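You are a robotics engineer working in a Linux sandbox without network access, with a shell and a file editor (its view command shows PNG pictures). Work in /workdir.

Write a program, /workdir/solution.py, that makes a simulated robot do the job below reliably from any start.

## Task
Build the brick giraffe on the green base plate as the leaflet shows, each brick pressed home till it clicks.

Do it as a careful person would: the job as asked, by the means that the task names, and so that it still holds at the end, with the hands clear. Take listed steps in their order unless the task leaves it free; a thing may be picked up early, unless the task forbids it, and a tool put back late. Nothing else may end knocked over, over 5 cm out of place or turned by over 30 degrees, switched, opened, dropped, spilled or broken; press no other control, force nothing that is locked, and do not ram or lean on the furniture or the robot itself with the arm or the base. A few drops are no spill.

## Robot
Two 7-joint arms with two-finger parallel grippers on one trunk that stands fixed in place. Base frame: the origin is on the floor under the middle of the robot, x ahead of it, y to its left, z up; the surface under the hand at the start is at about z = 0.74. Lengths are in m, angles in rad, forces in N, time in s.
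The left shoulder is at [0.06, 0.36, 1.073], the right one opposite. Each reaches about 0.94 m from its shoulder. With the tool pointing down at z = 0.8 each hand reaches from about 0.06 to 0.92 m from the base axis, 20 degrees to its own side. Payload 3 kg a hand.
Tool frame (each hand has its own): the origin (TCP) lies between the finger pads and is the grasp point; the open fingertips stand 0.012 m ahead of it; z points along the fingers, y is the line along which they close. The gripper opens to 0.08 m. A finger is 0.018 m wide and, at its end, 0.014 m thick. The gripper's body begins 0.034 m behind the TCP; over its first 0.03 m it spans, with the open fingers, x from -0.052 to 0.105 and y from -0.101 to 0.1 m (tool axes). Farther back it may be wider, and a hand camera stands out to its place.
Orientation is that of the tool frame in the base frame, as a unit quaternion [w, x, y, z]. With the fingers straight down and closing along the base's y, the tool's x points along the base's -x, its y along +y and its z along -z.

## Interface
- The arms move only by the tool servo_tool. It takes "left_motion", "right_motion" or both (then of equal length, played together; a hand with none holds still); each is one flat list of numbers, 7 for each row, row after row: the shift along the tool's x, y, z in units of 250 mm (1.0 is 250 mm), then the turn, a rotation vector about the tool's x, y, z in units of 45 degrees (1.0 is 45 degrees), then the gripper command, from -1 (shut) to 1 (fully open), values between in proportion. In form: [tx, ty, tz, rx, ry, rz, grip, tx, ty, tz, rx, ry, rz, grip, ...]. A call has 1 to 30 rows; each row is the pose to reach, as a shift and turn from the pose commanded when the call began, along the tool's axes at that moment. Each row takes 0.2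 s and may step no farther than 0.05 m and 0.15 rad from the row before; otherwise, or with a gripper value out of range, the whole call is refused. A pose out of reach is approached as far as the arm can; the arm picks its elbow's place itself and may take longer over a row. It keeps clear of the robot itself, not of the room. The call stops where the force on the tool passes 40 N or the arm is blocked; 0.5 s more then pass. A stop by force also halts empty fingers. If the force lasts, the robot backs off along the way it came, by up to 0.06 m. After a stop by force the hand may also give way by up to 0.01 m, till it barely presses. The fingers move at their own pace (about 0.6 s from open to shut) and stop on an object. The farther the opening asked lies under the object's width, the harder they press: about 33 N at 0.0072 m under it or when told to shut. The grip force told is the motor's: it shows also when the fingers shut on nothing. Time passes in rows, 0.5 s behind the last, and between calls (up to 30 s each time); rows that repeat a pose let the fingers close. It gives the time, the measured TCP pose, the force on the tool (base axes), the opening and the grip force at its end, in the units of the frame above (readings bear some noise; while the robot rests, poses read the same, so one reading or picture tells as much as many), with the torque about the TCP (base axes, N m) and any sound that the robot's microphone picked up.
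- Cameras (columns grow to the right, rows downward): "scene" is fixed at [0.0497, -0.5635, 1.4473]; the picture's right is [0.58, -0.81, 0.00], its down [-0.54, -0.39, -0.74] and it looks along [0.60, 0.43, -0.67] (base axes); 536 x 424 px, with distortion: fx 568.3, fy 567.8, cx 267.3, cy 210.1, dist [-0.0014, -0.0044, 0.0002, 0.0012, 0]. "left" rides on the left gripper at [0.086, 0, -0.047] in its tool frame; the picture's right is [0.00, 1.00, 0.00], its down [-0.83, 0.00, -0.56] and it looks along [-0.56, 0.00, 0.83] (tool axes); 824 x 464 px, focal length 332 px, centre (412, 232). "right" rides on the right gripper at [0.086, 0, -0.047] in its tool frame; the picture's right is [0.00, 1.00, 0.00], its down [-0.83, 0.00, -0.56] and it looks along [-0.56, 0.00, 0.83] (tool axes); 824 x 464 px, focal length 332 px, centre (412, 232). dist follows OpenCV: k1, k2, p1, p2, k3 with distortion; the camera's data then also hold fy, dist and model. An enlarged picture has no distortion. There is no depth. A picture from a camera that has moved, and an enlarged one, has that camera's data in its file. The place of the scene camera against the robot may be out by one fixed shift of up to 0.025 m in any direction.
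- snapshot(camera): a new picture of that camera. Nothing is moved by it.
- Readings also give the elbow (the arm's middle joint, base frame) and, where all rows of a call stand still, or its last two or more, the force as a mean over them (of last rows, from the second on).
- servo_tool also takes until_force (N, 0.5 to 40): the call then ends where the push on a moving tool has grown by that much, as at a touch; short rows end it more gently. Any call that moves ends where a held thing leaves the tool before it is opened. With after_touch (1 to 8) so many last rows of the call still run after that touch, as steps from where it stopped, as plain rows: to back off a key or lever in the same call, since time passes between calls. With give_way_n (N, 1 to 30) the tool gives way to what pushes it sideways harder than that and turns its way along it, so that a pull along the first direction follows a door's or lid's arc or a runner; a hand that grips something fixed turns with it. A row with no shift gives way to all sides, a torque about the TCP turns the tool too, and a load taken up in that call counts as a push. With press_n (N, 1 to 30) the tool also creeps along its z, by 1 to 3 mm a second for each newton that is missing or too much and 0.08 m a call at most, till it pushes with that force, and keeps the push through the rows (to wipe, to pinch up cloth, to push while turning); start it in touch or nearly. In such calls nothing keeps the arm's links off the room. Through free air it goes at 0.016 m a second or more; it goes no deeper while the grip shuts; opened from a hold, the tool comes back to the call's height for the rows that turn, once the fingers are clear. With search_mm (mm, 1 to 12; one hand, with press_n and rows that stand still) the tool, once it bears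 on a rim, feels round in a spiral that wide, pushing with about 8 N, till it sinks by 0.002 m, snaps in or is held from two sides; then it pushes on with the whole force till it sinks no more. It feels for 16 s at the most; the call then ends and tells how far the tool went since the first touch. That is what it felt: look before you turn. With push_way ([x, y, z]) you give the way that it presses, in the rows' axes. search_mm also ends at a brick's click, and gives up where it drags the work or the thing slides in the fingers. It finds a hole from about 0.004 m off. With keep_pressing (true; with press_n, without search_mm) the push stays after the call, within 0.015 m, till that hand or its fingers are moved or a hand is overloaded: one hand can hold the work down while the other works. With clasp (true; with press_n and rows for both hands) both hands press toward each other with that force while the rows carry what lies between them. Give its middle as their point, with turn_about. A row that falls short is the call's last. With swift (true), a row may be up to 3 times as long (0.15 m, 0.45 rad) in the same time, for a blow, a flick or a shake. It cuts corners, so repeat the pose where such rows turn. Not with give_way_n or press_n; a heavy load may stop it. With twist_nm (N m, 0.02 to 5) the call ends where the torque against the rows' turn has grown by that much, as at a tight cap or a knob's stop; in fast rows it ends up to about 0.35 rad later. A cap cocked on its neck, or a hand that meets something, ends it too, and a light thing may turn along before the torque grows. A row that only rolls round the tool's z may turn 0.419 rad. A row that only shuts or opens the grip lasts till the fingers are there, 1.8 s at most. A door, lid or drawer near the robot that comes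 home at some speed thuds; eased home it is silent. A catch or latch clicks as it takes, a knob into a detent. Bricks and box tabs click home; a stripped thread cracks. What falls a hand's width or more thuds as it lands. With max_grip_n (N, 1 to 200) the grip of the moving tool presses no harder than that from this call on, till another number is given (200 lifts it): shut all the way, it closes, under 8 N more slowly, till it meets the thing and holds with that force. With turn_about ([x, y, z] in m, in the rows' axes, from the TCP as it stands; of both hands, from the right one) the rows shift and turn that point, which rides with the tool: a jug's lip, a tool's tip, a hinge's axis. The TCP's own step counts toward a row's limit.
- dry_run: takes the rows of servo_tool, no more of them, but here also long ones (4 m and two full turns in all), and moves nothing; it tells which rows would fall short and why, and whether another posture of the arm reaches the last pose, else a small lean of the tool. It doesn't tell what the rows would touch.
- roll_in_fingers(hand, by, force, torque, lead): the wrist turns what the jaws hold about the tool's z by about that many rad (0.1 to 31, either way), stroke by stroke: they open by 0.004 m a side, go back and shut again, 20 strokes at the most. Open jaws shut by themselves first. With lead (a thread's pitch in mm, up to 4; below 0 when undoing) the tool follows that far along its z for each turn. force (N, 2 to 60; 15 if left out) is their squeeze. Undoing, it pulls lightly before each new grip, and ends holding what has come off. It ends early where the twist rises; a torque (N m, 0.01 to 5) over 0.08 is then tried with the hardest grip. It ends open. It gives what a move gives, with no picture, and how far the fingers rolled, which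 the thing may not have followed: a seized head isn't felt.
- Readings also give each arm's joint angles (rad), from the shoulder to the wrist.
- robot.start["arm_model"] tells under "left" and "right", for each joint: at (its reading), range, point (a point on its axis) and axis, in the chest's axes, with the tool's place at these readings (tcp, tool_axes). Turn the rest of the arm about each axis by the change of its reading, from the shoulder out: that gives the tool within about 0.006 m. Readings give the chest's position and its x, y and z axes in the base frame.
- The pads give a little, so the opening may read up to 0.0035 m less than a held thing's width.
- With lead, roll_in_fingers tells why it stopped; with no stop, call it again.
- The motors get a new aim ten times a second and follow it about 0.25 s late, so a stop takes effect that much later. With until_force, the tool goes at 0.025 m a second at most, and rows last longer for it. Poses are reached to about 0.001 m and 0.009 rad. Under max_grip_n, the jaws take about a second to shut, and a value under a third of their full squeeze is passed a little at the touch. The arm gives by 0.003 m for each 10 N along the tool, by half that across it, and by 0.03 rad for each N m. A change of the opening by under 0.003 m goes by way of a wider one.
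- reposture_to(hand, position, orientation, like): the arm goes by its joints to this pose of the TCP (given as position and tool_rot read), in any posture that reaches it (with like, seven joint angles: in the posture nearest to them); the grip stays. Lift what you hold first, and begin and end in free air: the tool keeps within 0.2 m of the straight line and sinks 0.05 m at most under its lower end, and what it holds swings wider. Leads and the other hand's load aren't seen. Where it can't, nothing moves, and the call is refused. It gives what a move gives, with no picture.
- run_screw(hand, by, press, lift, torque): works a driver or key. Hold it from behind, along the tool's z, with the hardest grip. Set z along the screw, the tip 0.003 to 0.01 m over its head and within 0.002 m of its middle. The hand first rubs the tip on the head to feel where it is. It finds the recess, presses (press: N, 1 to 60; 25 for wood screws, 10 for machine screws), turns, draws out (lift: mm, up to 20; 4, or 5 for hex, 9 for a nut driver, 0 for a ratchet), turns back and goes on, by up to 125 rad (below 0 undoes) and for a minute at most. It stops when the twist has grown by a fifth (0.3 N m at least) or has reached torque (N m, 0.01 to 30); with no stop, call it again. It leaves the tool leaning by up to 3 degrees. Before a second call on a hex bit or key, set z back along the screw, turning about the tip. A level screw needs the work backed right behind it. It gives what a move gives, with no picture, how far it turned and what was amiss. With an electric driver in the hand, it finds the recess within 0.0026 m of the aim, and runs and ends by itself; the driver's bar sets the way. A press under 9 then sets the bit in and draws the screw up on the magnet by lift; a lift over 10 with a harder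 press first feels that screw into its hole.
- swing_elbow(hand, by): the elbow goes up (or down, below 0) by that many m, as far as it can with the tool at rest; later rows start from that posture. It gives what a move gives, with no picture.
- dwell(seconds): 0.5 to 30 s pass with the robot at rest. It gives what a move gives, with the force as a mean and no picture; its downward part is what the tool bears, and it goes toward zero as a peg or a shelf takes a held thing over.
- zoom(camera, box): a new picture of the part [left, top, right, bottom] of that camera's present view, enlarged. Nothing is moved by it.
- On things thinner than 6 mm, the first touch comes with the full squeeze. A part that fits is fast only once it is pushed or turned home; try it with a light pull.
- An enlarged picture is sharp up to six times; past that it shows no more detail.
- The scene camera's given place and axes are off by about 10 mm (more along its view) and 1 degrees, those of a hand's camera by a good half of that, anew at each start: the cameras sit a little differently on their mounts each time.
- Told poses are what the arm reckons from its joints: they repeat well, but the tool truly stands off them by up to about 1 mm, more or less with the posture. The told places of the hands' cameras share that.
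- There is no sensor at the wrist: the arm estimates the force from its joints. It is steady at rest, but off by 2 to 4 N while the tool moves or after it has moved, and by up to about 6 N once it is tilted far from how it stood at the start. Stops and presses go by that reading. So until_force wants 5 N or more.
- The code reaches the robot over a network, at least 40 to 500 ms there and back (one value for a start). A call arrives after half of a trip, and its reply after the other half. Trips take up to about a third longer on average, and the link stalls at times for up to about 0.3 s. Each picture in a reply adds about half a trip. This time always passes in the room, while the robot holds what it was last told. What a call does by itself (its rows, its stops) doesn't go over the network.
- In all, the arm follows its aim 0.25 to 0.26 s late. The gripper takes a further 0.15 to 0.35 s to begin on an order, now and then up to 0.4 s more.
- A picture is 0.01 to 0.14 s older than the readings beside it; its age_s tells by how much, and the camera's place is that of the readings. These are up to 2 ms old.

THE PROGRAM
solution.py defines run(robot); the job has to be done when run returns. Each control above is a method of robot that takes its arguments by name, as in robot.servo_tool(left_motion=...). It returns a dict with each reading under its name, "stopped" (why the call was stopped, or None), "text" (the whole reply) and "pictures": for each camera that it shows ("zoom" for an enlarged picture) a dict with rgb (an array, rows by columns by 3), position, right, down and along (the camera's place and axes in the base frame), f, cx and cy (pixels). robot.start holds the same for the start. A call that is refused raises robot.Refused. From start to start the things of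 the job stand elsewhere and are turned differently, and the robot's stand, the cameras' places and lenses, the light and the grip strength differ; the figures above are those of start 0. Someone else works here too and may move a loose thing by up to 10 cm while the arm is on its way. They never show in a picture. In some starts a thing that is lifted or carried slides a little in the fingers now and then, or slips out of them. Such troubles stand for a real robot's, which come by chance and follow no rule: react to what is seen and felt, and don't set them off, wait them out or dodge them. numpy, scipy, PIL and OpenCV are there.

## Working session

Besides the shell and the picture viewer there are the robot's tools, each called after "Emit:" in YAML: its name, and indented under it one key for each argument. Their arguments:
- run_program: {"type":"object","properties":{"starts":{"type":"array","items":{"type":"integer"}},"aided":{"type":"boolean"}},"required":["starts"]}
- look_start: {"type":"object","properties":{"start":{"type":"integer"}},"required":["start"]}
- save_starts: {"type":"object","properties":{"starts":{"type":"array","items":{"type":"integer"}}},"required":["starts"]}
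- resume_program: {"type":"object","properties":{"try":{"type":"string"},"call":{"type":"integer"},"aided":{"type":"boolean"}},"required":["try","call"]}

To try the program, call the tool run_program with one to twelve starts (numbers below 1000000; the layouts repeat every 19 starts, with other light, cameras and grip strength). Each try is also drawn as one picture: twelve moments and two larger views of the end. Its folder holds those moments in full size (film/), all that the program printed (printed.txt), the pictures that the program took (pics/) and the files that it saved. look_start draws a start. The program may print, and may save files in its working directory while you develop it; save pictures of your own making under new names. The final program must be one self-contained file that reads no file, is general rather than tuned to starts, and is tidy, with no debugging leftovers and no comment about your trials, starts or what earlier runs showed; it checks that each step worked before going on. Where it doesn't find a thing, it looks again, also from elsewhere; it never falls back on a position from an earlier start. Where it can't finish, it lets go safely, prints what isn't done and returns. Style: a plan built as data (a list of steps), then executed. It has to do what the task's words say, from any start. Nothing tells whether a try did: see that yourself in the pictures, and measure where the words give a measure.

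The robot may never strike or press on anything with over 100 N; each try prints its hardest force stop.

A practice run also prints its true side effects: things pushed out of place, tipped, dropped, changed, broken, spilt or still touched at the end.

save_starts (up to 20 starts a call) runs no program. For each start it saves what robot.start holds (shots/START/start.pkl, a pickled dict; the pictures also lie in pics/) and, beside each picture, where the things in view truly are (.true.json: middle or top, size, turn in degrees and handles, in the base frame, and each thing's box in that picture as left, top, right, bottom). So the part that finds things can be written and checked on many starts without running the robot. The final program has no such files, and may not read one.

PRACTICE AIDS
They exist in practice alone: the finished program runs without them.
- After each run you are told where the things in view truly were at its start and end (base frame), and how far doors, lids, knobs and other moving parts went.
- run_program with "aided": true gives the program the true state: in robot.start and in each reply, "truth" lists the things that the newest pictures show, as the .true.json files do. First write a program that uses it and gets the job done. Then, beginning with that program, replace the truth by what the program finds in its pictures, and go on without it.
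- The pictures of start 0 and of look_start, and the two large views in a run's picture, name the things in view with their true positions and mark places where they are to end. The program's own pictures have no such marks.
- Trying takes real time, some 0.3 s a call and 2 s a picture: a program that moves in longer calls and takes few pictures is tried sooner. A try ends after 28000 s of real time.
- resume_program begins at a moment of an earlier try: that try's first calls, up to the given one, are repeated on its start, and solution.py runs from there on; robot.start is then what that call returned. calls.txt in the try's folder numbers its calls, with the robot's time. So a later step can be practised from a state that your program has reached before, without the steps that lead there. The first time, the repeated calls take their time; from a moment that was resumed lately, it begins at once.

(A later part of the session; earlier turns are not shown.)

```bash
cd /workdir; cat dev/src/f_planner.py dev/src/g_builder.py; cat dev/dbg.py
```

```text
# ------------------------------------------------------------------------------- choosing grasps

GRIP_HEIGHT = 0.0185
HOVER = 0.04

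# The turn of the brick into itself (spin), the tool's pose in the frame so turned (grip), the
# opening on the way down, and how awkward all this is.
Grasp = namedtuple("Grasp", "hand brick spin grip opening cost")


def width_of(kind, grip):
    return 2 * half_size(kind)[abs(grip[:2, 1]).argmax()]


def grips(quarter_turns, offsets, lifts, pitches=(0,)):
    """Poses of the tool in a brick's frame, each with its cost."""
    return [(shift(x, 0, GRIP_HEIGHT + lift) @ turn(z=k * np.pi / 2) @ turn(y=pitch) @ DOWN,
             abs(pitch) + 40 * lift - 180 * min(lift, 0) + 10 * abs(x - offsets[0]))
            for pitch in pitches for lift in lifts for x in offsets for k in quarter_turns]


@functools.cache
def pressing_grips(step):
    return grips((0, 1, 2, 3) if step.kind in ("2x2", "horn") else (0, 2), [step.grip], (0, 0.003))


@functools.cache
def carrying_grips(kind):
    """Grips that may also be off centre, lengthwise, high (beside the rim) or pitched (far away)."""
    lifts, pitches = (0, 0.004, 0.008), (0, -0.2, 0.2, -0.37, 0.37, 0.55)
    if "slope" in kind:
        back = -half_size(kind)[0]
        return grips((0, 2), (back + 0.012, back + 0.007), lifts, pitches) + grips((1, 3), (0,), (-0.004,))
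    if kind == "2x6":
        return grips((0,), (0, -0.02, 0.02), lifts, pitches)
    return grips((0, 1) if kind == "2x3" else (0,), (0,), lifts, pitches)


def awkwardness(hand, T):
    """Grows toward the ends of the arm's reach and of the wrist's range."""
    return 6 * max(hand.stretch(T) - 0.64, 0) + 0.3 * max(abs(hand.wrist_angle(T)) - 1.6, 0)


def grasps(scene, hands, brick, choices, obstacles):
    """The ways to take the brick with one of the grips, the more promising first."""
    options = []
    spins = [turn(z=a) for a in np.arange(0, 6.2, np.pi / 6 if brick.kind == "horn" else symmetry(brick.kind))]
    for hand in hands:
        if scene.open_to(hand, brick.pose):
            options += [Grasp(hand, brick, spin, grip, None, cost + awkwardness(hand, T))
                        for grip, cost in choices for spin in spins if hand.reaches(T := brick.pose @ spin @ grip)]
    for grasp in sorted(options, key=lambda option: option.cost):
        T, width = brick.pose @ grasp.spin @ grasp.grip, width_of(brick.kind, grasp.grip)
        for spare in (0.014, 0.007):
            room = scene.room(grasp.hand, T, hand_boxes(width, width + spare), obstacles)
            if room:
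                tightness = 60 * max(0.003 - room, 0) + 40 * (0.014 - spare)
                yield grasp._replace(opening=width + spare, cost=grasp.cost + tightness)
                break


def fits(scene, hand, kind, pose, grip, obstacles):
    """Whether the hand can bring a brick to the pose and open there."""
    T, width = pose @ grip, width_of(kind, grip)
    return (hand.reaches(T) and hand.reaches(shift(z=HOVER) @ T) and scene.open_to(hand, T)
            and scene.room(hand, T, hand_boxes(width, width + 0.012), obstacles) > 0)


def building_grasps(scene, hands, brick, index):
    """The grasps with which a hand can both take the brick and press it on, as that step of the plan."""
    step, obstacles = PLAN[index], scene.obstacles([brick], index)
    goal = scene.plate @ seat(step)
    for hand in hands:
        choices = [(grip, cost + awkwardness(hand, goal @ grip)) for grip, cost in pressing_grips(step)
                   if fits(scene, hand, step.kind, goal, grip, obstacles)]
        for grasp in grasps(scene, [hand], brick, choices, obstacles):
            start, end = brick.pose @ grasp.spin @ grasp.grip, goal @ grasp.grip
            twist = abs(hand.twist_between(hand.tool, start)) + abs(hand.twist_between(start, end))
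            resting = hand.tool[2, 3] > 1.07
            yield grasp._replace(cost=grasp.cost + 0.04 * twist + 0.2 * resting + gap(start, end))


def carrying_grasps(scene, hands, brick, built=None, without=()):
    """The few best grasps that only have to lift the brick, the best first."""
    found = grasps(scene, hands, brick, carrying_grips(brick.kind), scene.obstacles([brick, *without], built))
    return sorted(islice(found, 4), key=lambda grasp: grasp.cost)


def free_spots(scene, hand, brick, grip, for_long):
    """Poses on the tray where the hand can put the brick down: near the plate or, if it is to lie
    there for long, on the hand's own side and clear of the giraffe to come."""
    obstacles = scene.obstacles([brick], len(PLAN) if for_long else None)
    spots = apply(scene.tray, grid(scene.tray_half - 0.035, 0, 0.02))
    free = cKDTree(obstacles[:, :2]).query(spots[:, :2])[0]
    wish = scene.plate[:3, 3] + for_long * np.array([-0.05, 0.25 * hand.sign, 0])
    for spot in sorted(spots[free > np.linalg.norm(half_size(brick.kind)) + 0.015], key=lambda p: np.linalg.norm(p - wish)):
        for angle in (0, 0.8, -0.8, 1.6, -1.6):
            pose = upright(*spot, hand.bearing(shift(*spot)) - hand.sign * WRIST_MIDDLE + angle - heading(grip))
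            if fits(scene, hand, brick.kind, pose, grip, obstacles):
                yield pose


def handy(scene, hands, brick):
    """Whether the brick can be built in from where it lies, however late that may be."""
    steps = [k for k, step in enumerate(PLAN) if (step.colour, step.kind) == (brick.colour, brick.kind)]
    return any(building_grasps(scene, hands, brick, steps[-1]))


def endangered(scene, hands, brick, next_brick):
    """Whether building the next brick in would make it harder to get at this one."""
    now = carrying_grasps(scene, hands, brick)
    later = carrying_grasps(scene, hands, brick, scene.built + 1, [next_brick])
    return bool(now) and (not later or later[0].cost > now[0].cost + 0.15)


def better_place(scene, hands, brick, needed):
    """A grasp and a free spot for the brick, from which it can be built in if it is needed now; or None."""
    lying = brick.pose
    options = [grasp for hand in hands for grasp in carrying_grasps(scene, [hand], brick)[:2]]
    try:
        for grasp in sorted(options, key=lambda option: option.cost):
            for brick.pose in free_spots(scene, grasp.hand, brick, grasp.grip, not needed):
                if any(building_grasps(scene, hands, brick, scene.built)) if needed else gap(brick.pose, lying) > 0.08:
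                    return grasp, brick.pose
    finally:
        brick.pose = lying
    return None


def next_action(scene, hands):
    """The grasp to make next and the spot to lay that brick on; with no spot it is built in."""
    step = PLAN[scene.built]
    known = [b for b in scene.bricks if b.kind]
    wanted = [b for b in known if (b.colour, b.kind) == (step.colour, step.kind)]
    if not wanted:
        raise Trouble(f"no {step.colour} {step.kind} is to be seen")
    awkward = [b for b in known if not handy(scene, hands, b)]
    direct = min((grasp for brick in wanted for grasp in building_grasps(scene, hands, brick, scene.built)),
                 key=lambda grasp: grasp.cost - 0.5 * (grasp.brick in awkward), default=None)
    if direct:
        to_move = [b for b in awkward if b is not direct.brick and endangered(scene, hands, b, direct.brick)]
    else:
        distance = {b: min(gap(b.pose, w.pose) for w in wanted) for b in known}
        to_move = sorted((b for b in known if distance[b] < 0.09), key=lambda b: (distance[b], gap(b.pose, scene.plate)))
    for brick in to_move:
        found = better_place(scene, hands, brick, not direct and brick in wanted)
        if found:
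            return found
    if direct:
        return direct, None
    raise Trouble(f"no {step.colour} {step.kind} can be taken")


# ------------------------------------------------------------------------------- doing the job

OVERVIEWS = [(0.48, 0.2), (0.58, 0.17), (0.4, 0.25)]
CALIBRATION_VIEWS = np.radians([(-70, -10), (0, 25), (80, 20), (160, 0)])
LOOK_ALIKES = [("2x2", "2x2 slope"), ("2x3", "2x3 slope")]
TRIES = 6


class Load:
    """A brick in a hand, with its pose in the tool's frame."""

    def __init__(self, hand, brick, hold):
        self.hand, self.brick, self.hold = hand, brick, hold
        self.shape, self.width = shape_of(brick.kind), width_of(brick.kind, inverse(hold))

    @property
    def pose(self):
        return self.hand.tool @ self.hold

    @property
    def gripped(self):
        return abs(self.hand.opening - self.width) < 0.004

    def tool_for(self, pose):
        return pose @ inverse(self.hold)


class Builder:
    def __init__(self, robot):
        readings = dict(robot.start)
        self.hands = [Hand(robot, side, readings) for side in ("left", "right")]
        self.scene = None
        self.load = None

    # Moving

    def travel(self, hand, goal):
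        """Moves the hand to the goal by a free way, with the other arm out of it."""
        for other in self.hands:
            if other is not hand:
                self.park(other)
        self.follow_route(hand, goal)

    def park(self, hand):
        if gap(hand.tool, self.scene.parking(hand)) > 0.03 or hand.tool[2, 3] < 1.05:
            self.follow_route(hand, self.scene.parking(hand))

    def follow_route(self, hand, goal):
        loaded = self.load and self.load.hand is hand
        corners = apply(self.load.hold, self.load.shape.corners) if loaded else None
        reply = hand.move(*self.scene.route(hand, goal, corners))
        if loaded and not self.load.gripped:
            raise Trouble("the brick slipped out of the fingers")
        if reply["stopped"] or np.linalg.norm(hand.tool[:3, 3] - goal[:3, 3]) > 0.015:
            raise Trouble(f"the {hand.side} hand did not get where it was sent")

    def view_from(self, hand, pose):
        """A picture from the pose, or from as near it as there is room and reach."""
        boxes, obstacles = hand_boxes(0, WIDE_OPEN, 0.02), self.scene.obstacles()
        while not self.scene.room(hand, hand.within_reach(pose), boxes, obstacles):
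            pose = shift(z=0.01) @ pose
        hand.asked_opening = WIDE_OPEN
        self.travel(hand, hand.within_reach(pose))
        return hand.look()

    def view_of(self, point, tilt, distance):
        """A picture of the point by the nearer hand, and its colour masks."""
        hand = min(self.hands, key=lambda hand: np.linalg.norm(point - hand.shoulder))
        picture = self.view_from(hand, hand.viewpoint(point, 0, tilt, distance))
        return picture, colour_masks(picture, hand.tint)

    # Looking

    def prepare(self):
        self.take_bearings()
        for hand in sorted(self.hands, key=lambda hand: -gap(self.scene.plate, shift(*hand.shoulder))):
            self.calibrate(hand)
        self.survey()

    def take_bearings(self):
        """Finds the plate, the tray and the leaflet from high above."""
        pictures, masks, floor = [], [], TABLE + TRAY_THICKNESS
        for x, y in OVERVIEWS:
            for hand in self.hands:
                hand.move(shift(z=max(1.1 - hand.tool[2, 3], 0)) @ hand.tool,
                          upright(x, y * hand.sign, 1.1, 0) @ turn(y=0.26) @ DOWN)
            fits = []
            for hand in self.hands:
                pictures.append(hand.look())
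                hand.tint = grey_of(pictures[-1])
                masks.append(colour_masks(pictures[-1], hand.tint))
                fits.append(find_plate(pictures[-1], masks[-1], floor, model_after(0)))
            if any(fits):
                plate = max(filter(None, fits), key=merit_of).pose
                scene = Scene(upright(*plate[:2, 3], floor, heading(plate)))
                if scene.note_furniture(pictures, masks):
                    self.scene = scene
                    return
        raise Trouble("the base plate on its tray is not to be seen")

    def calibrate(self, hand):
        """Finds how the camera sits on the hand from four views of the plate."""
        scene, model, sightings = self.scene, model_after(0), []
        guesses = [shift(z=z) @ T for z in (-0.009, -0.003, 0.003, 0.009) for T in turned(scene.plate, (-0.015, 0.015))]
        for angle, tilt in CALIBRATION_VIEWS:
            yaw = hand.bearing(scene.plate) - hand.sign * angle
            picture = self.view_from(hand, hand.viewpoint(scene.plate[:3, 3], yaw, tilt, 0.19))
            fit = on_right_studs(picture, model, locate(picture, model, guesses, 0.016, ANYHOW, tries=3), ANYHOW)
            if fit.support > 0.55:
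                sightings.append((picture.tool, inverse(picture.camera) @ fit.pose))
        if len(sightings) < 3:
            raise Trouble("the base plate is not where it was seen")
        mount, plate, misfit = solve_mount(hand.mount, sightings, TABLE + TRAY_THICKNESS)
        if misfit > 2:
            raise Trouble("the views of the base plate disagree")
        hand.mount, scene.plate = mount, plate

    def survey(self):
        """Finds everything anew; while bricks are missing it looks more closely and from farther on."""
        scene = self.scene
        lanes = np.linspace(-0.28, 0.44, 4)
        if gap(self.hands[0].tool, scene.parking(self.hands[0])) > 0.03:
            lanes = lanes[::-1]
        views = [self.view_of(apply(scene.tray, (-0.04, y, 0)), 0.26, 0.35) for y in lanes]
        scene.note_plate(views)
        scene.note_furniture(*zip(*views))
        scene.bricks = []
        for view in views:
            scene.note_bricks(*view)
        self.clear_up_doubts()
        for y in lanes[::-1]:
            if -scene.stock():
                scene.note_bricks(*self.view_of(apply(scene.tray, (0.12, y, 0)), 0.4, 0.33))
                self.clear_up_doubts()

    def clear_up_doubts(self):
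        scene = self.scene
        for brick in scene.doubtful()[:6]:
            if brick in scene.doubtful() and not brick.checked:
                view = self.view_of(brick.pose[:3, 3], 0.3, 0.19)
                scene.bricks.remove(brick)
                scene.note_bricks(*view)
                for found in scene.bricks:
                    found.checked |= gap(found.pose, brick.pose) < 0.03

    def pinpoint(self, hand, brick):
        """Measures a loose brick from just above it, and makes sure of its kind."""
        reach = np.linalg.norm(half_size(brick.kind)) + 0.015
        picture = hand.look(apply(brick.pose, box_corners((-reach, reach), (-reach, reach), (0, LAYER))))
        fit = locate(picture, shape_of(brick.kind), turned(brick.pose, (0, -0.06, 0.06)), 0.012)
        if fit.support < 0.5:
            raise Trouble("the brick is not where it was seen")
        for kind in next((kinds for kinds in LOOK_ALIKES if brick.kind in kinds), ()):
            for angle in np.arange(0, symmetry(kind) - 0.1, np.pi / 2 if "2x2" in kind else np.pi):
                rival = refine(picture, shape_of(kind), fit.pose @ turn(z=angle), STANDING)
                if rival.support > fit.support + 0.05:
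                    brick.kind, brick.pose = kind, self.scene.grounded(picture, rival.pose)
                    return False
        brick.pose = self.scene.grounded(picture, fit.pose)
        return True

    def sight(self, step):
        """Measures, in one picture, the brick in the hand and the model under it."""
        scene, load = self.scene, self.load
        round_seat = apply(scene.plate @ seat(step), box_corners((-0.035, 0.035), (-0.03, 0.03), (-LAYER, 0)))
        picture = load.hand.look(np.vstack([round_seat, apply(load.pose, load.shape.corners)]) if step.layer else None)
        fit = locate(picture, load.shape, [load.pose], 0.004, ANYHOW)
        if fit.support < 0.7:
            slid = [picture.tool @ shift(z=z) @ turn(y=pitch) @ load.hold
                    for z in (-0.003, 0, 0.003, 0.006, 0.009) for pitch in np.arange(-0.4, 0.45, 0.1)]
            fit = max(fit, locate(picture, load.shape, slid, 0.008, ANYHOW, tries=4), key=lambda f: f.support)
        if fit.support < 0.45 or not load.gripped:
            raise Trouble("the brick in the hand is not to be made out")
        load.hold = inverse(picture.tool) @ fit.pose
        model = part_near(model_after(scene.built), seat(step)[:3, 3], 0.07 if step.layer else 0.2)
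        blockers = [placed(load.shape, fit.pose).solids]
        fit = locate(picture, model, [scene.plate], 0.006, STANDING, blockers)
        if step.layer == 0:
            fit = on_right_studs(picture, model, fit, STANDING, blockers)
        if fit.support < 0.55:
            raise Trouble("the model is not where it was")
        scene.plate = fit.pose

    # Handling

    def pick(self, grasp):
        """Takes the brick; gives False where it turns out to be of another kind."""
        hand, brick = grasp.hand, grasp.brick
        hand.asked_opening = grasp.opening
        self.travel(hand, shift(z=0.03) @ brick.pose @ grasp.spin @ grasp.grip)
        if not self.pinpoint(hand, brick):
            return False
        goal = brick.pose @ grasp.spin @ grasp.grip
        hand.move(shift(z=0.021) @ goal, goal, pace=0.011, until_force=9)
        if hand.tool[2, 3] > goal[2, 3] + 0.0025:
            raise Trouble("the fingers met something on the way down")
        hand.shut()
        self.load = Load(hand, brick, inverse(hand.tool) @ brick.pose @ grasp.spin)
        self.scene.bricks.remove(brick)
        if not self.load.gripped:
            raise Trouble("the fingers did not get hold of the brick")
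        return True

    def lay_down(self, pose):
        load = self.load
        goal = load.tool_for(pose)
        self.travel(load.hand, shift(z=0.015) @ goal)
        load.hand.move(shift(z=-0.003) @ goal, pace=0.003, until_force=6)
        load.brick.pose = upright(*load.pose[:2, 3], pose[2, 3], heading(pose))
        self.scene.bricks.append(load.brick)
        self.release()

    def release(self):
        load, self.load = self.load, None
        load.hand.let_go(max(load.width, load.hand.opening) + 0.012)

    def lower(self, step):
        """Sets the brick on its studs, coming down a little aside of any neighbour; gives the reply."""
        scene, load = self.scene, self.load
        goal = load.tool_for(scene.plate @ seat(step))
        if not load.hand.reaches(goal) or goal[2, 2] > -np.cos(0.3):
            raise Trouble("the brick sits too badly in the fingers")
        aside = np.zeros(3)
        for other in PLAN[:scene.built]:
            way = scene.plate[:3, :3] @ (seat(step) - seat(other))[:3, 3]
            if other.layer == step.layer and np.linalg.norm(way) < 2.5 * PITCH:
                aside += 0.002 * way / np.linalg.norm(way)
        over = [shift(*aside) @ shift(z=z) @ goal for z in (0.028, 0.009)] if aside.any() else []
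        reply = load.hand.move(*over, shift(z=0.007) @ goal, pace=0.011, until_force=9)
        if reply["stopped"]:
            return reply
        load.hand.settle(shift(z=0.007) @ goal)
        return load.hand.move(shift(z=-0.002) @ goal, pace=0.0015, until_force=6)

    def height_over(self, step):
        return (inverse(self.scene.plate @ seat(step)) @ self.load.pose)[2, 3]

    def press(self, step, search):
        """Presses the brick that rests on its studs, ever harder; tells whether it clicked home."""
        hand, clicked = self.load.hand, False
        for force, options in [(20, {}), (30, {})] + search * [(25, {"search_mm": 3})]:
            down = [float(v) for v in -hand.tool[2, :3]]
            clicked |= clicks(hand.play([hand.tool] * 8, press_n=force, push_way=down, **options))
            if clicked and self.height_over(step) < 0.001:
                break
        return clicked

    def build_in(self, step):
        scene, load = self.scene, self.load
        for attempt in range(3):
            self.travel(load.hand, shift(z=HOVER) @ load.tool_for(scene.plate @ seat(step)))
            self.sight(step)
            clicked = clicks(self.lower(step))
            if self.height_over(step) < 0.006:
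                clicked |= self.press(step, search=attempt == 2)
            if clicked:
                scene.built += 1
                self.release()
                return
            load.hand.move(shift(z=0.03) @ load.hand.tool, pace=0.01)
        raise Trouble("the brick does not click home")

    def carry_out(self, step):
        """Does one step of the plan, first laying aside any brick that has to be moved."""
        for _ in range(8):
            grasp, spot = next_action(self.scene, self.hands)
            if not self.pick(grasp):
                continue
            if spot is None:
                return self.build_in(step)
            self.lay_down(spot)
        raise Trouble("no brick comes to hand")

    def free_hands(self):
        """Lays down what a hand still holds."""
        load = self.load
        if load and load.gripped:
            spot = next(free_spots(self.scene, load.hand, load.brick, inverse(load.hold), True), None)
            if spot is not None:
                self.lay_down(spot)
        if self.load:
            self.release()

    def recover(self):
        self.free_hands()
        self.survey()

    def withdraw(self):
        if self.scene:
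            self.free_hands()
            for hand in self.hands:
                self.park(hand)


def clicks(reply):
    return "click" in str(reply.get("heard"))


def persist(action, recovery=None):
    """Tries the action till it works, with the recovery between tries; tells whether it did."""
    for attempt in range(TRIES):
        try:
            if attempt and recovery:
                recovery()
            action()
            return True
        except Trouble as trouble:
            print(f"  trouble: {trouble}")
    return False


def run(robot):
    builder, done = Builder(robot), 0
    if persist(builder.prepare):
        for step in PLAN:
            if not persist(functools.partial(builder.carry_out, step), builder.recover):
                break
            done += 1
    persist(builder.withdraw)
    for step in PLAN[done:]:
        print(f"not done: leaflet step {step.number}, {step.colour} {step.kind}")
    print(f"{done} of {len(PLAN)} bricks clicked home")


import pickle,time,traceback,builtins
LOG=[];TR=open('trace.txt','w');CUR={}
np.set_printoptions(suppress=True,precision=2,linewidth=190)
def show(T): return f'{np.round(T[:3,3]*1e3,1)} r{np.round(np.degrees(rotvec(T)),1)}'
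def showt(T): return f'{np.round(T[:3,3]*1e3,1)} h{np.degrees(heading(T)):.1f} tilt{np.degrees(np.arccos(min(1,abs(T[2,2])))):.1f}'
def tr(*a):
    t=CUR['b'].hands[0].readings.get('time',0) if 'b' in CUR else 0
    TR.write(f'{t:7.1f} '+' '.join(map(str,a))+'\n');TR.flush()
def print(*a,**k): tr('PRINT',*a);builtins.print(*a,**k)
_init=Builder.__init__
def __init__(self,robot): _init(self,robot);CUR['b']=self
Builder.__init__=__init__
def state(sc): return None if sc is None else dict(vars(sc),fixtures=None,bricks=[dict(vars(x)) for x in sc.bricks])
_look=Hand.look
def look(self,points=None):
    pic=_look(self,points);b=CUR['b']
    LOG.append(dict(hand=self.side,time=self.readings['time'],pic=dict(rgb=cv2.imencode('.png',pic.rgb.astype('u1'))[1],f=pic.focal,cx=pic.centre[0],cy=pic.centre[1]),tool=pic.tool,mount=self.mount,opening=self.opening,tint=self.tint,elbow=self.read('elbow'),joints=self.read('joint angles'),scene=state(b.scene),load=b.load and (b.load.brick.kind,b.load.hold),where=[f.name for f in traceback.extract_stack()[-7:-1]]))
    tr('    look',len(LOG)-1,self.side,f'f={pic.focal:.0f}')
    return pic
Hand.look=look
_play=Hand.play
def play(self,poses,**o):
    r=_play(self,poses,**o)
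    tr('    play',self.side[0],len(poses),{k:v for k,v in o.items() if k!='push_way'} or '',showt(self.tool),'err',np.round((self.tool-poses[-1])[:3,3]*1e3,1),'F',np.round(self.read('contact_force'),1),'op',self.opening,'g',self.read('grip_force'),'STOP '+str(r['stopped'])[:70] if r['stopped'] else '','HEARD '+str(r.get('heard')) if r.get('heard') else '')
    return r
Hand.play=play
_sm=solve_mount
def solve_mount(m,s,f):
    r=_sm(m,s,f);tr('mount',len(s),show(r[0]),'plate',show(r[1]),round(r[2],2));return r
_loc=locate
def locate(picture,shape,guesses,*a,**k):
    f=_loc(picture,shape,guesses,*a,**k)
    w=traceback.extract_stack()[-2].name
    if w not in('identify','find_plate','calibrate'): tr('    locate',w,f'sup {f.support:.2f} seen {f.seen:.2f}',show(inverse(guesses[0])@f.pose))
    return f
def wrap_method(name,before=None,after=None):
    old=getattr(Builder,name)
    def new(self,*a,**k):
        tr(name,before(self,*a,**k) if before else '')
        r=old(self,*a,**k)
        if after: tr('  ->',name,after(self,r,*a,**k))
        return r
    setattr(Builder,name,new)
wrap_method('carry_out',lambda b,s:f'======== {b.scene.built} {s.colour} {s.kind}')
wrap_method('pick',lambda b,g:f'{g.hand.side} {g.brick.colour} {g.brick.kind} {showt(g.brick.pose)} grip {showt(g.grip)} open {g.opening:.3f} cost {g.cost:.2f}')
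wrap_method('lay_down',lambda b,p:showt(p))
wrap_method('survey',None,lambda b,r:f'plate {showt(b.scene.plate)} stock {dict((k,v) for k,v in b.scene.stock().items() if v)}')
wrap_method('sight',None,lambda b,r,s:f'plate {showt(b.scene.plate)} grip {showt(inverse(b.load.hold))}')
wrap_method('lower',None,lambda b,r,s:f'rel {show(inverse(b.scene.plate@seat(s))@b.load.pose)}')
wrap_method('press',None,lambda b,r,s,**k:f'{r} rel {show(inverse(b.scene.plate@seat(s))@b.load.pose)}')
wrap_method('recover')
_prep=Builder.prepare
def prepare(self):
    _prep(self);sc=self.scene;CUR['first']=dict(vars(sc),bricks=[dict(vars(x)) for x in sc.bricks])
Builder.prepare=prepare
def dump(b):
    sc=b.scene
    st=None if sc is None else dict(vars(sc),bricks=[vars(x) for x in sc.bricks])
    pickle.dump(dict(log=LOG,scene=CUR.get('first'),last=st,mounts={h.side:h.mount for h in b.hands}),open('log.pkl','wb'))
_run=run
def run(robot):
    t0=time.time()
    try: _run(robot)
    except Exception: print(traceback.format_exc()[-900:])
    finally:
        dump(CUR['b']);builtins.print('real',round(time.time()-t0),'sim',CUR['b'].hands[0].readings['time'])
```

View /workdir/start0/pics/000_scene.png

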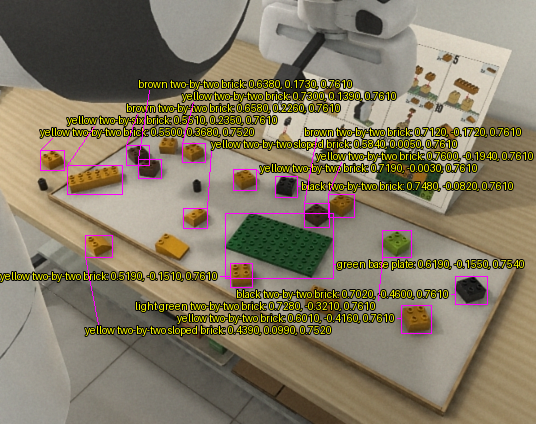

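```bash
cd /workdir; cat dev/lib.py dev/simplan.py dev/tr.sh dev/v.py; cat dev/exp5.py | head -80; cat dev/explib.py; ls runs; nproc
```

```text
import glob,os
_d=os.path.dirname(os.path.abspath(__file__))
for _f in sorted(glob.glob(_d+'/src/*.py')): exec(compile(open(_f).read(),_f,'exec'))
np.set_printoptions(suppress=True,precision=2,linewidth=170)
def tool_of(st,h):
    q=st[h+'_tool_rot'];return frame(Rotation.from_quat([*q[1:],q[0]]).as_matrix(),st[h+'_position'])
def nominal():
    a=np.radians(34.3);return frame(np.array([[0,1,0],[-np.cos(a),0,-np.sin(a)],[-np.sin(a),0,np.cos(a)]]).T,[.086,0,-.0475])
def overlay(pic,items,sc=2,gam=1.0):
    im=cv2.resize((255*(pic.rgb/255)**gam).astype('u1'),None,fx=sc,fy=sc,interpolation=cv2.INTER_CUBIC)
    for uv,label in items:
        for u in uv: cv2.circle(im,tuple(int(x) for x in np.round((u+.5)*sc-.5)),1,(255,0,255),-1)
        if label and len(uv): cv2.putText(im,label,tuple(int(x) for x in uv.min(0)*sc),0,.5,(255,0,0),1,cv2.LINE_AA)
    return im
import pickle
def getlog(path): return pickle.load(open(path+'/log.pkl','rb'))
def pic_of(e):
    d=dict(e['pic'])
    if d['rgb'].ndim<3: d['rgb']=cv2.imdecode(d['rgb'],1)
    return Picture(d,e['tool'],e['mount'],e['opening'])
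def show(T): return f'{np.round(T[:3,3]*1e3,1)} r{np.round(np.degrees(rotvec(T)),1)}'
import sys,pickle,time,glob;sys.path.insert(0,'dev')
from lib import *
class R:
    def __init__(s,n): s.start=pickle.load(open(f'shots/{n}/start.pkl','rb'))
def put(h,T):
    h.readings[h.side+'_position']=list(T[:3,3]);q=Rotation.from_matrix(T[:3,:3]).as_quat();h.readings[h.side+'_tool_rot']=[q[3],*q[:3]]
def load(path,key='scene'):
    n=int(path.split('start')[1].split('/')[0])%19
    L=pickle.load(open(path,'rb'));b=Builder(R(n));sc=Scene(L[key]['plate']);vars(sc).update(L[key])
    sc.bricks=[Brick(x['colour'],x['kind'],x['pose'],x['merit']) for x in L[key]['bricks']];b.scene=sc
    return n,b,sc
def simulate(b,sc):
    out=[];t=time.time()
    for h in b.hands: put(h,sc.parking(h))
    try:
        while sc.built<len(PLAN) and len(out)<45:
            step=PLAN[sc.built];g,spot=next_action(sc,b.hands);h=g.hand
            for o in b.hands:
                if o is not h: put(o,sc.parking(o))
            T=g.brick.pose@g.spin@g.grip;sc.route(h,shift(z=.03)@T);put(h,T);sc.bricks.remove(g.brick)
            goal=(sc.plate@seat(step) if spot is None else spot)@g.grip
            sc.route(h,shift(z=.04)@goal,apply(inverse(g.grip),shape_of(g.brick.kind).corners));put(h,shift(z=.04)@goal)
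            pitch=round(np.degrees(np.arccos(min(1,-g.grip[2,2]))))
            tag=('' if abs(g.grip[2,3]-GRIP_HEIGHT)<1e-4 else f'h{g.grip[2,3]*1e3:.0f}')+(f'p{pitch}' if pitch else '')+('n' if g.opening<width_of(g.brick.kind,g.grip)+.01 else '')
            if spot is None: sc.built+=1;out.append(h.side[0].upper()+tag)
            else: g.brick.pose=spot;sc.bricks.append(g.brick);out.append(f'({h.side[0]} {g.brick.kind} {tag})')
    except Trouble as e: out.append(f'TROUBLE {sc.built} {e}')
    return ' '.join(out),round(time.time()-t,1)
if __name__=='__main__':
    for path in sys.argv[1:]:
        n,b,sc=load(path)
        if len(sc.bricks)>5: print(n,*simulate(b,sc))
#!/bin/bash
# tr.sh run from_time to_time
awk -v a=$2 -v b=$3 '$1>=a && $1<=b' /workdir/runs/$1/trace.txt | sed 's/  */ /g; s/STOP stopped in row/STOP/; s/(.* hand): the force on the tool changed.*/touch/; s/until_force/uf/' | cut -c1-${4:-190}
import sys;sys.path.insert(0,'dev')
from lib import *
from mont import mont
# usage: v.py scale gamma run:idx ...
sc=float(sys.argv[1]);gam=float(sys.argv[2]);ims=[];cache={}
for a in sys.argv[3:]:
    r,k=a.split(':');L=cache.setdefault(r,None) or getlog('runs/'+r);cache[r]=L
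    for i in k.split(','):
        e=L['log'][int(i)];p=pic_of(e);im=(255*(p.rgb/255)**gam).astype('u1')
        im=cv2.resize(im,(824,464));cv2.putText(im,f'{r}:{i} {e["where"][-1]}',(5,20),0,.7,(255,0,0),2);ims.append(im)
mont(ims,2 if len(ims)<5 else 3,'dev/m1.png',sc)
def run(robot):
    b=Builder(robot);l,r=b.hands;P=builtins.print
    def dry(h,poses):
        back,rows=inverse(h.tool),[]
        for T in poses:
            st=back@T;rows+=[*st[:3,3]/.25,*rotvec(st)/(np.pi/4),1]
        return robot.dry_run(**{f'{h.side}_motion':[float(v) for v in rows]})
    def off(h):
        return round(((np.array(h.read('elbow'))-h.shoulder)@turn(z=h.bearing(h.tool))[:3,1])*h.sign,3)
    def swing(h):
        T,t,o=h.tool,h.readings['time'],off(h);rep=robot.swing_elbow(hand=h.side,by=0.3);h.readings.update(rep)
        P('swing',o,'->',off(h),round(h.readings['time']-t,1),'s',show(inverse(T)@h.tool),np.array(h.read('joint angles')),rep['stopped'],rep['text'][:0]);return rep
    l.move(upright(.46,.4,1.1,0)@DOWN);h=r
    h.move(upright(.5,.05,.9,-.4)@DOWN,upright(.5,.05,.9,3.4)@DOWN);P(swing(h)['text'][:300])
    for x,y,z,a in((.45,-.38,1.1,0),(.5,0,.85,-1.2),(.36,-.45,.85,1.5),(.33,-.2,1.02,0),(.7,-.1,.85,2.8),(.36,-.4,1.0,0),(.6,-.1,.85,0)):
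        h.move(h.within_reach(upright(x,y,z,a)@DOWN));swing(h)
    rep=None
    for rad,bear in((.42,.3),(.55,.4)):
        p=h.shoulder[:2]+rad*np.array([np.cos(bear),np.sin(bear)])
        for a in(0,.8,1.6,2.4,3.1,-.8):
            T=upright(*p,.85,bear+a);h.move(T@DOWN);robot.swing_elbow(hand=h.side,by=0.3)
            rep=dry(h,[shift(z=-.07*min(1,k/6))@T@turn(y=-np.radians(5*k))@DOWN for k in range(1,18)])
            P(rad,a,rep['text'][:110].replace('\n','|'))
    P({k:v for k,v in rep.items() if k!='text'})
    rng=np.random.default_rng(0);E={0:[],1:[],2:[]}
    for k in range(36):
        G=upright(rng.uniform(.45,.68),rng.uniform(-.2,0),rng.uniform(.83,.95),rng.uniform(-.5,2.5))@DOWN
        h.move(shift(z=.04)@G);v=k%3
        if v==0:
            h.move(shift(z=.007)@G,pace=.011,until_force=9);h.settle(shift(z=.007)@G);h.move(shift(z=.0035)@G,pace=.0015,until_force=6)
        if v==1:
            h.move(shift(z=.009)@G,pace=.011,until_force=9);h.play([shift(z=z)@G for z in(.0075,.006,.0045,.0035)],until_force=6)
        if v==2:
            h.move(shift(z=.012)@G,pace=.011,until_force=9);h.play([shift(z=z)@G for z in(.0105,.009,.0075)],until_force=6);h.play([shift(z=z)@G for z in(.006,.0045,.0035)],until_force=6)
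        e=inverse(G)@h.tool@shift(z=.0185)@inverse(shift(z=.0185));E[v].append([*(apply(h.tool,(0,0,.0185))-apply(G,(0,0,.0185)))[:2]*1e3,np.degrees(rotvec(inverse(G)@h.tool)[2])])
    for v in E: P(v,np.mean(E[v],0),np.std(E[v],0),np.abs(E[v]).max(0))
import numpy as np, pickle, time
from scipy.spatial.transform import Rotation as Rot
def R_of(q): return Rot.from_quat([q[1],q[2],q[3],q[0]]).as_matrix()
DOWN=np.diag([-1.,1,-1])
def Rz(a): return Rot.from_euler('z',a).as_matrix()
def Ry(a): return Rot.from_euler('y',a).as_matrix()
def Rx(a): return Rot.from_euler('x',a).as_matrix()
LOG=[]
class H:
    def __init__(s,robot,hand):
        s.r=robot;s.h=hand;s.st=robot.start;s.grip=1.0
    @property
    def p(s): return np.array(s.st[s.h+'_position'])
    @property
    def R(s): return R_of(s.st[s.h+'_tool_rot'])
    def rows(s,p,R,step=0.04,hold=0):
        d=s.R.T@(np.array(p)-s.p); rv=Rot.from_matrix(s.R.T@R).as_rotvec()
        n=int(max(np.linalg.norm(d)/step,np.linalg.norm(rv)/0.13))+1
        rows=[]
        for k in list(range(1,n+1))+[n]*hold:
            rows+=list(d*k/n/0.25)+list(rv*k/n/(np.pi/4))+[s.grip]
        return [float(x) for x in rows]
    def move(s,p,R=None,step=0.04,hold=0,**kw):
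        R=s.R if R is None else R
        s.st=s.r.servo_tool(**{s.h+'_motion':s.rows(p,R,step,hold)},**kw)
        s.brief('move',np.array(p)); return s.st
    def still(s,n=1,**kw):
        s.st=s.r.servo_tool(**{s.h+'_motion':[0,0,0,0,0,0,s.grip]*n},**kw)
        s.brief('still'); return s.st
    def open(s,w,**kw):
        s.grip=float(w/0.04-1); return s.still(1,**kw)
    def brief(s,tag,tgt=None):
        st=s.st;h=s.h
        extra=[l for l in st['text'].split('\n') if not l.startswith(('left_','right_','chest','time',h+' joints'))]
        print(tag,'t',st['time'],st[h+'_position'],'err',None if tgt is None else np.round((s.p-tgt)*1e3,1),'F',st[h+'_contact_force'],'T',st[h+'_ft_torque'],'op',st[h+'_opening'],st[h+'_grip_force'],'stop',st['stopped'],extra)
    def pic(s,tag,box=None):
        r=s.r.snapshot(camera=s.h) if box is None else s.r.zoom(camera=s.h,box=box)
        p=list(r['pictures'].values())[0]
        LOG.append(dict(tag=tag,hand=s.h,pic=p,st={k:v for k,v in s.st.items() if k not in('pictures',)},truth=r.get('truth')))
        return r
def save(): pickle.dump(LOG,open('log.pkl','wb'))
002_start7
003_start7
004_start7
005_start7
006_start7
007_start0
007_start12
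007_start5
008_start0
008_start1
008_start10
008_start12
008_start13
008_start16
008_start2
008_start3
008_start4
008_start5
008_start6
008_start8
009_start12
010_start0
010_start1
010_start11
010_start14
010_start3
010_start4
010_start7
010_start9
011_start7
2
```

```bash
cd /workdir; for s in 1 7 11; do echo "== $s"; n=$(grep -n "======== 17" runs/010_start$s/trace.txt | head -1 | cut -d: -f1); sed -n "$n,+42p" runs/010_start$s/trace.txt | sed 's/  */ /g; s/STOP stopped in row/STOP/; s/(.* hand): the force on the tool changed.*/touch/; s/until_force/uf/' | cut -c1-175 | grep -v "look\|locate" | head -30; done; cat runs/010_start0/printed.txt | tail -12
```

```text
== 1
 605.4 carry_out ======== 17 yellow 2x3 slope
 605.4 pick right yellow 2x3 slope [ 647.5 -439.1 748.6] h-170.7 tilt0.0 grip [-8. 0. 18.5] h180.0 tilt0.0 open 0.045 cost 0.45
 609.5 play r 16 [ 655.1 -438.6 797.7] h9.2 tilt0.4 err [-0.3 -0.8 0.6] F [-0.2 -1.2 1.7] op 0.0458 g 0.1 
 612.5 play r 5 {'uf': 9} [ 656.9 -436.6 767.7] h9.2 tilt0.3 err [-0.5 -0. 0.6] F [-0.2 0.4 2.2] op 0.0458 g 0.1 
 614.4 play r 1 [ 657.3 -437. 767.8] h9.2 tilt0.3 err [ 0.4 -0.4 0.1] F [-0.1 0.2 2. ] op 0.0307 g 41.3 
 620.5 play r 26 [ 520.3 -147.1 1006.1] h175.0 tilt0.4 err [-1. 0.1 -0.5] F [ 0.8 -0.7 2.2] op 0.0307 g 42.2 
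 620.5 sight 
 620.5 -> sight plate [ 505.7 -145.1 749.2] h-4.9 tilt0.0 grip [-8.3 0. 18. ] h179.6 tilt0.6
 620.5 lower 
 623.7 play r 5 {'uf': 9} [ 521.9 -147. 972.3] h175.0 tilt0.7 err [ 0.6 -0.5 -0.6] F [0.5 0.2 2.8] op 0.0307 g 42.0 
 624.9 play r 2 [ 520.6 -146.1 973.3] h174.6 tilt0.8 err [-0.7 0.4 0.4] F [0.5 0.1 1.7] op 0.0307 g 42.0 
 626.1 play r 2 [ 521.2 -146.8 973.2] h174.6 tilt0.5 err [-0.1 -0.3 0.3] F [ 0.1 -0.1 1.7] op 0.0307 g 41.6 
 627.3 play r 2 [ 522.4 -146.4 973. ] h174.6 tilt0.5 err [1.1 0.1 0.1] F [-0.1 -0.6 1.5] op 0.0307 g 41.9 
 629.0 play r 8 {'uf': 6} [ 521.8 -146.6 969.4] h174.7 tilt0.8 err [ 0.5 -0.1 5.5] F [-0.1 -0.6 2.8] op 0.0307 g 41.9 STOP 5 touch
 629.0 -> lower rel [ 0.4 -0. 3.5] r[0.2 0.1 0. ]
 629.0 press 
 631.4 play r 8 {'press_n': 20} [ 522.7 -145.9 966.4] h174.6 tilt0.5 err [ 0.9 0.7 -3. ] F [-0.6 -1.7 18.9] op 0.0307 g 41.7 
 633.8 play r 8 {'press_n': 30} [ 523.1 -145.9 966.1] h174.6 tilt0.4 err [ 0.4 0. -0.3] F [-2.9 -1.8 29. ] op 0.0307 g 42.0 
 633.8 -> press False rel [1.8 0.7 0.3] r[ 0.1 -0.2 -0.1]
 635.6 play r 5 [ 521.9 -147. 985.3] h174.6 tilt0.7 err [ -1.2 -1.1 -10.8] F [ 0.4 -0.7 -0.6] op 0.0307 g 42.0 HEARD click
 636.8 play r 2 [ 521.4 -145.9 1005.3] h175.2 tilt0.6 err [ 0.1 0.6 -0.6] F [ 0.9 -0.7 -1.4] op 0.0307 g 41.6 
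 636.8 sight 
 636.8 PRINT trouble: the model is not where it was
 636.8 recover 
 636.8 lay_down [ 474.1 -389. 748.6] h-123.5 tilt0.0
 640.1 play r 20 [ 506.4 -246.7 967.8] h123.3 tilt2.1 err [ 27.7 135.2 186.3] F [-0.5 0.8 2.4] op 0.031 g 41.6 STOP 8 (right hand): the force on the tool passed its limit HEAR
 640.1 PRINT trouble: the right hand did not get where it was sent
 640.1 recover 
 640.1 lay_down [ 474.1 -389. 748.6] h-123.5 tilt0.0
 641.4 play r 10 [ 510.7 -258.3 966.1] h116.9 tilt3.3 err [ 32. 123.6 184.6] F [2.6 0.3 4.2] op 0.0313 g 41.9 STOP 3 (right hand): the force on the tool passed its limit 
== 7
 664.2 carry_out ======== 17 yellow 2x3 slope
 664.2 pick right yellow 2x3 slope [ 690.8 -240.8 748.5] h-108.6 tilt0.0 grip [-11.8 0. 18.5] h180.0 tilt21.2 open 0.045 cost 0.37
 667.6 play r 13 [ 694.6 -229.9 797.2] h71.2 tilt21.3 err [ 0.1 -0.2 0.2] F [0.6 1.1 0.7] op 0.0451 g 0.1 
 670.1 play r 5 {'uf': 9} [ 695.1 -227.8 767.2] h71.7 tilt21.0 err [0.2 0.2 0.2] F [0. 1.6 2.2] op 0.0451 g 0.0 
 671.8 play r 1 [ 695.1 -227.9 767.2] h71.7 tilt21.0 err [ 0. -0.1 0. ] F [0.3 1.6 2.8] op 0.0312 g 21.1 
 671.8 lay_down [524.6 22.2 748.5] h-172.1 tilt0.0
 677.4 play r 24 [536.7 24.1 781. ] h8.0 tilt21.5 err [ 0.3 0.4 -1.2] F [0.6 0.9 1.2] op 0.0312 g 21.2 
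 679.4 play r 7 {'uf': 6} [536.7 23.8 767.1] h8.1 tilt21.2 err [0.3 0.1 2.9] F [-0.2 -0.2 2.4] op 0.0312 g 21.1 STOP 7 touch
 681.1 play r 4 [536.7 23.3 811.6] h8.0 tilt21.2 err [ 0. -0.5 -0.5] F [ 0.5 2.4 -1. ] op 0.0432 g 0.1 
 681.1 pick left yellow 2x3 slope [524.9 22.4 748.5] h-172.1 tilt0.0 grip [-8. 0. 18.5] h-0.0 tilt0.0 open 0.045 cost 0.72
 685.8 play r 20 [ 459.8 -499.8 1099.9] h0.3 tilt0.3 err [-0.2 0.2 -0.1] F [ 0.6 2. -1.6] op 0.0432 g 0.1 
 691.8 play l 27 [532.4 23.5 797.2] h-172.0 tilt0.2 err [-0.5 -0. 0.2] F [-1.2 -0.3 1.5] op 0.046 g 0.0 
 694.2 play l 5 {'uf': 9} [530.5 22.2 767.1] h-172.1 tilt0.4 err [ 0.8 -0.2 0.1] F [-0.3 1.4 0.2] op 0.046 g 0.0 
 695.4 play l 1 [530.5 22.1 767.1] h-172.1 tilt0.4 err [ 0. -0.1 0. ] F [-1. 1.9 -0.5] op 0.0311 g 20.8 
 699.8 play l 18 [ 610.2 -111.5 1006.5] h-89.3 tilt0.2 err [-2.3 0.6 0.3] F [-0.7 0.8 0.7] op 0.0309 g 20.5 
 699.8 sight 
 699.8 -> sight plate [611.6 -97.8 748.3] h-89.1 tilt0.0 grip [-9.9 -0.1 25. ] h0.3 tilt6.5
 699.8 lower 
 702.2 play l 4 {'uf': 9} [ 611.6 -111.9 979.2] h-89.0 tilt6.6 err [-0.1 0.1 0.3] F [-1.7 1.5 1.3] op 0.0309 g 20.9 
 704.1 play l 8 {'uf': 6} [ 612.1 -112.7 975.5] h-89.0 tilt6.6 err [ 0.4 -0.7 5.6] F [-3. -0.5 1.8] op 0.0309 g 20.9 STOP 7 touch
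 704.1 -> lower rel [0.8 0.3 3.6] r[ 0. -0.1 -0.2]
 704.1 press 
 706.3 play l 8 {'press_n': 20} [ 612.5 -112.6 972.2] h-88.9 tilt7.0 err [ 0.4 0.1 -3.3] F [-2.6 0.2 19.5] op 0.0309 g 20.3 
 708.4 play l 8 {'press_n': 30} [ 612.9 -112.9 968.1] h-88.8 tilt7.2 err [ 0.4 -0.3 -4.1] F [-3. 1.5 28. ] op 0.0309 g 21.2 HEARD click
 708.4 -> press True rel [ 1.3 1.4 -3.7] r[ 0.5 -0.7 0. ]
 710.6 play l 4 [ 612.3 -112.9 996.9] h-88.9 tilt6.5 err [ -0.6 0. -16.2] F [-2. -0.7 0.4] op 0.0439 g 0.0 
 710.6 carry_out ======== 18 black horn
 710.6 pick left black horn [643.9 112. 748.5] h-0.3 tilt0.0 grip [ 0. 0. 18.5] h-0.0 tilt0.0 open 0.029 cost 0.22
 713.9 play l 13 [643.1 111.5 796. ] h-90.3 tilt0.4 err [-0.8 -0.5 -1. ] F [-1.6 0.8 1. ] op 0.029 g 0.1 
 716.5 play l 7 {'uf': 9} [644.8 111.5 767.3] h-109.4 tilt0.3 err [0.2 0.1 0.3] F [-1.4 0.6 0.2] op 0.029 g 0.1 
== 11
 773.8 carry_out ======== 17 yellow 2x3 slope
 773.8 pick left yellow 2x3 slope [310.7 -90.9 748.8] h115.0 tilt0.0 grip [-8. 0. 18.5] h180.0 tilt0.0 open 0.045 cost 0.44
 778.2 play l 17 [314.7 -97.3 797.4] h-65.0 tilt0.1 err [0.6 0.9 0.1] F [-0.4 0.3 -0.9] op 0.0458 g 0.0 
 781.5 play l 5 {'uf': 9} [315. -99.2 767.4] h-65.0 tilt0.0 err [ 0.2 -0.3 0.1] F [-0.5 0.3 0.7] op 0.0458 g 0.1 
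 782.9 play l 1 [315.1 -99.1 767.5] h-64.9 tilt0.1 err [0.1 0.1 0.1] F [-0.5 -0.1 1. ] op 0.0307 g 41.4 
 787.3 play l 17 [ 427.7 -182.9 1007. ] h11.5 tilt0.3 err [-1.8 0.1 0.4] F [-1.4 -0.1 -0.3] op 0.0307 g 40.9 
 787.3 sight 
 787.3 -> sight plate [ 445.5 -181.4 749.4] h-168.2 tilt0.0 grip [-8.2 0.2 18.2] h179.9 tilt0.3
 787.3 lower 
 791.1 play l 5 {'uf': 9} [ 429.6 -185. 973.7] h11.9 tilt0.3 err [-0.5 -0.2 0.5] F [-0.3 0.8 -0.1] op 0.0307 g 40.5 
 792.4 play l 2 [ 430.1 -184.8 973.3] h11.6 tilt0.6 err [ 0. -0. 0.1] F [ 0.1 -0.3 0.6] op 0.0307 g 41.6 
 794.6 play l 8 {'uf': 6} [ 430.2 -184.7 969.5] h11.6 tilt0.5 err [0.1 0.1 5.3] F [0.3 1.2 0.9] op 0.0307 g 41.0 STOP 6 touch
 794.6 -> lower rel [-0.2 -0. 3.2] r[ 0. 0.2 -0.1]
 794.6 press 
 797.1 play l 8 {'press_n': 20} [ 430.2 -186.5 966.2] h11.6 tilt0.5 err [ 0. -1.8 -3.3] F [-3. 2.8 20.1] op 0.0307 g 40.8 
 799.7 play l 8 {'press_n': 30} [ 430.9 -187.3 966. ] h11.6 tilt0.8 err [ 0.7 -0.8 -0.2] F [-4.2 3.4 30.4] op 0.0307 g 40.4 
 799.7 -> press False rel [-0.4 2.7 -0.3] r[ 0.3 0.4 -0.1]
 801.6 play l 5 [ 430.3 -184.8 979.5] h11.6 tilt0.5 err [ -0.6 2.5 -16.5] F [-0.8 -0.1 -2.9] op 0.0307 g 41.2 
 802.9 play l 2 [ 430.1 -184.6 1005.9] h11.6 tilt0.4 err [ 0. 0.2 -0.3] F [-0.5 -0.1 -2.5] op 0.0307 g 40.7 
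 802.9 sight 
 802.9 PRINT trouble: the model is not where it was
 802.9 recover 
 802.9 lay_down [404.4 71.3 748.8] h79.9 tilt0.0
 807.0 play l 20 [416.9 -40.4 953.4] h-53.9 tilt2.1 err [ 14.1 -103.6 171.6] F [-0.2 0.6 3.7] op 0.0314 g 41.0 STOP 11 (left hand): the force on the tool passed its limit HEAR
 807.0 PRINT trouble: the left hand did not get where it was sent
 807.0 recover 
 807.0 lay_down [404.4 71.3 748.8] h79.9 tilt0.0
 808.4 play l 7 [416.8 -27.6 943. ] h-60.4 tilt3.0 err [ 14. -90.8 161.2] F [-0.5 1.1 -2. ] op 0.0314 g 41.4 STOP 3 (left hand): the force on the tool passed its limit a HEARD
 808.4 PRINT trouble: the left hand did not get where it was sent
 808.4 recover 
  trouble: the brick slipped out of the fingers
  trouble: the model is not where it was
  trouble: the brick is not where it was seen
  trouble: the model is not where it was
  trouble: the model is not where it was
  trouble: the model is not where it was
  trouble: the model is not where it was
not done: leaflet step 11, black horn
19 of 20 bricks clicked home
real 1922 sim 1112.1
```

```bash
cd /workdir; for f in runs/0{08,09,10}_start*/trace.txt; do grep -B4 "slipped out" $f | grep -v "look\|locate" | sed 's/  */ /g' | cut -c1-170 | sed "s|^|$(basename $(dirname $f)) |"; done | head -60; grep -h "trouble" runs/010_start*/printed.txt | sort | uniq -c
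```

```text
010_start0  330.1 play l 5 {'until_force': 9} [730.2 138. 766.8] h-100.9 tilt0.2 err [-0.2 -0.4 -0.2] F [0. 0.4 0.9] op 0.0457 g 0.1 
010_start0  331.9 play l 1 [730.2 138. 766.7] h-100.9 tilt0.2 err [ 0. 0. -0.1] F [0.7 0.1 1.4] op 0.0309 g 32.9 
010_start0  334.3 play l 13 [687.8 21.6 838.7] h-92.9 tilt0.4 err [ 65.6 192.2 -52. ] F [-1.9 -1. 0.3] op 0.0 g 25.8 STOP stopped in row 8 (left hand): the held thing left the tool;
010_start0  334.3 PRINT trouble: the brick slipped out of the fingers
010_start3  334.7 play l 5 {'until_force': 9} [758. 143.3 767.6] h-101.0 tilt0.0 err [ 0.7 -0.1 0.2] F [-0.1 -1.2 -0.3] op 0.0458 g 0.1 
010_start3  336.5 play l 1 [757.9 143.3 767.5] h-101.0 tilt0.0 err [-0.1 0. -0.1] F [ 0.1 -0.8 -0.1] op 0.0308 g 45.0 
010_start3  339.6 play l 10 [626.4 -42. 911. ] h-131.1 tilt0.1 err [-0.7 -0.4 0.4] F [0.8 0.1 0.9] op 0.0 g 34.2 STOP stopped in row 10 (left hand): the held thing left the tool; th
010_start3  339.6 PRINT trouble: the brick slipped out of the fingers
010_start7  132.2 play r 5 {'until_force': 9} [ 599.6 -458.8 767.7] h-43.6 tilt0.3 err [0.2 0.5 0.2] F [1.4 0.7 0.9] op 0.0451 g 0.0 
010_start7  133.8 play r 1 [ 599.6 -458.7 767.8] h-43.2 tilt0.4 err [0. 0.1 0.1] F [-0.1 0.1 2.7] op 0.0311 g 20.4 
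010_start7  136.0 play r 12 [ 590.5 -325. 812.2] h-23.4 tilt0.2 err [ 14.2 -163. -2.3] F [0.3 1.6 0.4] op 0.0 g 16.4 STOP stopped in row 8 (right hand): the held thing left the tool
010_start7  136.0 PRINT trouble: the brick slipped out of the fingers
010_start7 --
010_start7  592.9 play r 5 {'until_force': 9} [ 553.7 -281.2 767.4] h36.4 tilt0.4 err [-0.7 0.6 -0.2] F [-0.5 1.1 0.5] op 0.046 g 0.2 
010_start7  594.0 play r 1 [ 553.7 -281.2 767.4] h36.4 tilt0.4 err [0. 0. 0.] F [-1. 0.8 1. ] op 0.0311 g 20.3 
010_start7  597.0 play r 13 [ 600.7 -148.1 965.6] h80.0 tilt0.7 err [-10. -34.5 -20.6] F [ 1.1 1.6 -1.1] op 0.0 g 15.3 STOP stopped in row 12 (right hand): the held thing left the t
010_start7  597.0 PRINT trouble: the brick slipped out of the fingers
      2   trouble: no yellow 2x3 slope can be taken
      8   trouble: the brick is not where it was seen
      4   trouble: the brick slipped out of the fingers
      5   trouble: the fingers met something on the way down
      3   trouble: the left hand did not get where it was sent
      9   trouble: the model is not where it was
     25   trouble: the right hand did not get where it was sent
      1   trouble: the views of the base plate disagreegrep: runs/008_start*/trace.txt: No such file or directory
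basename: extra operand ‘runs/008_start10’
Try 'basename --help' for more information.
grep: runs/009_start*/trace.txt: No such file or directory
```

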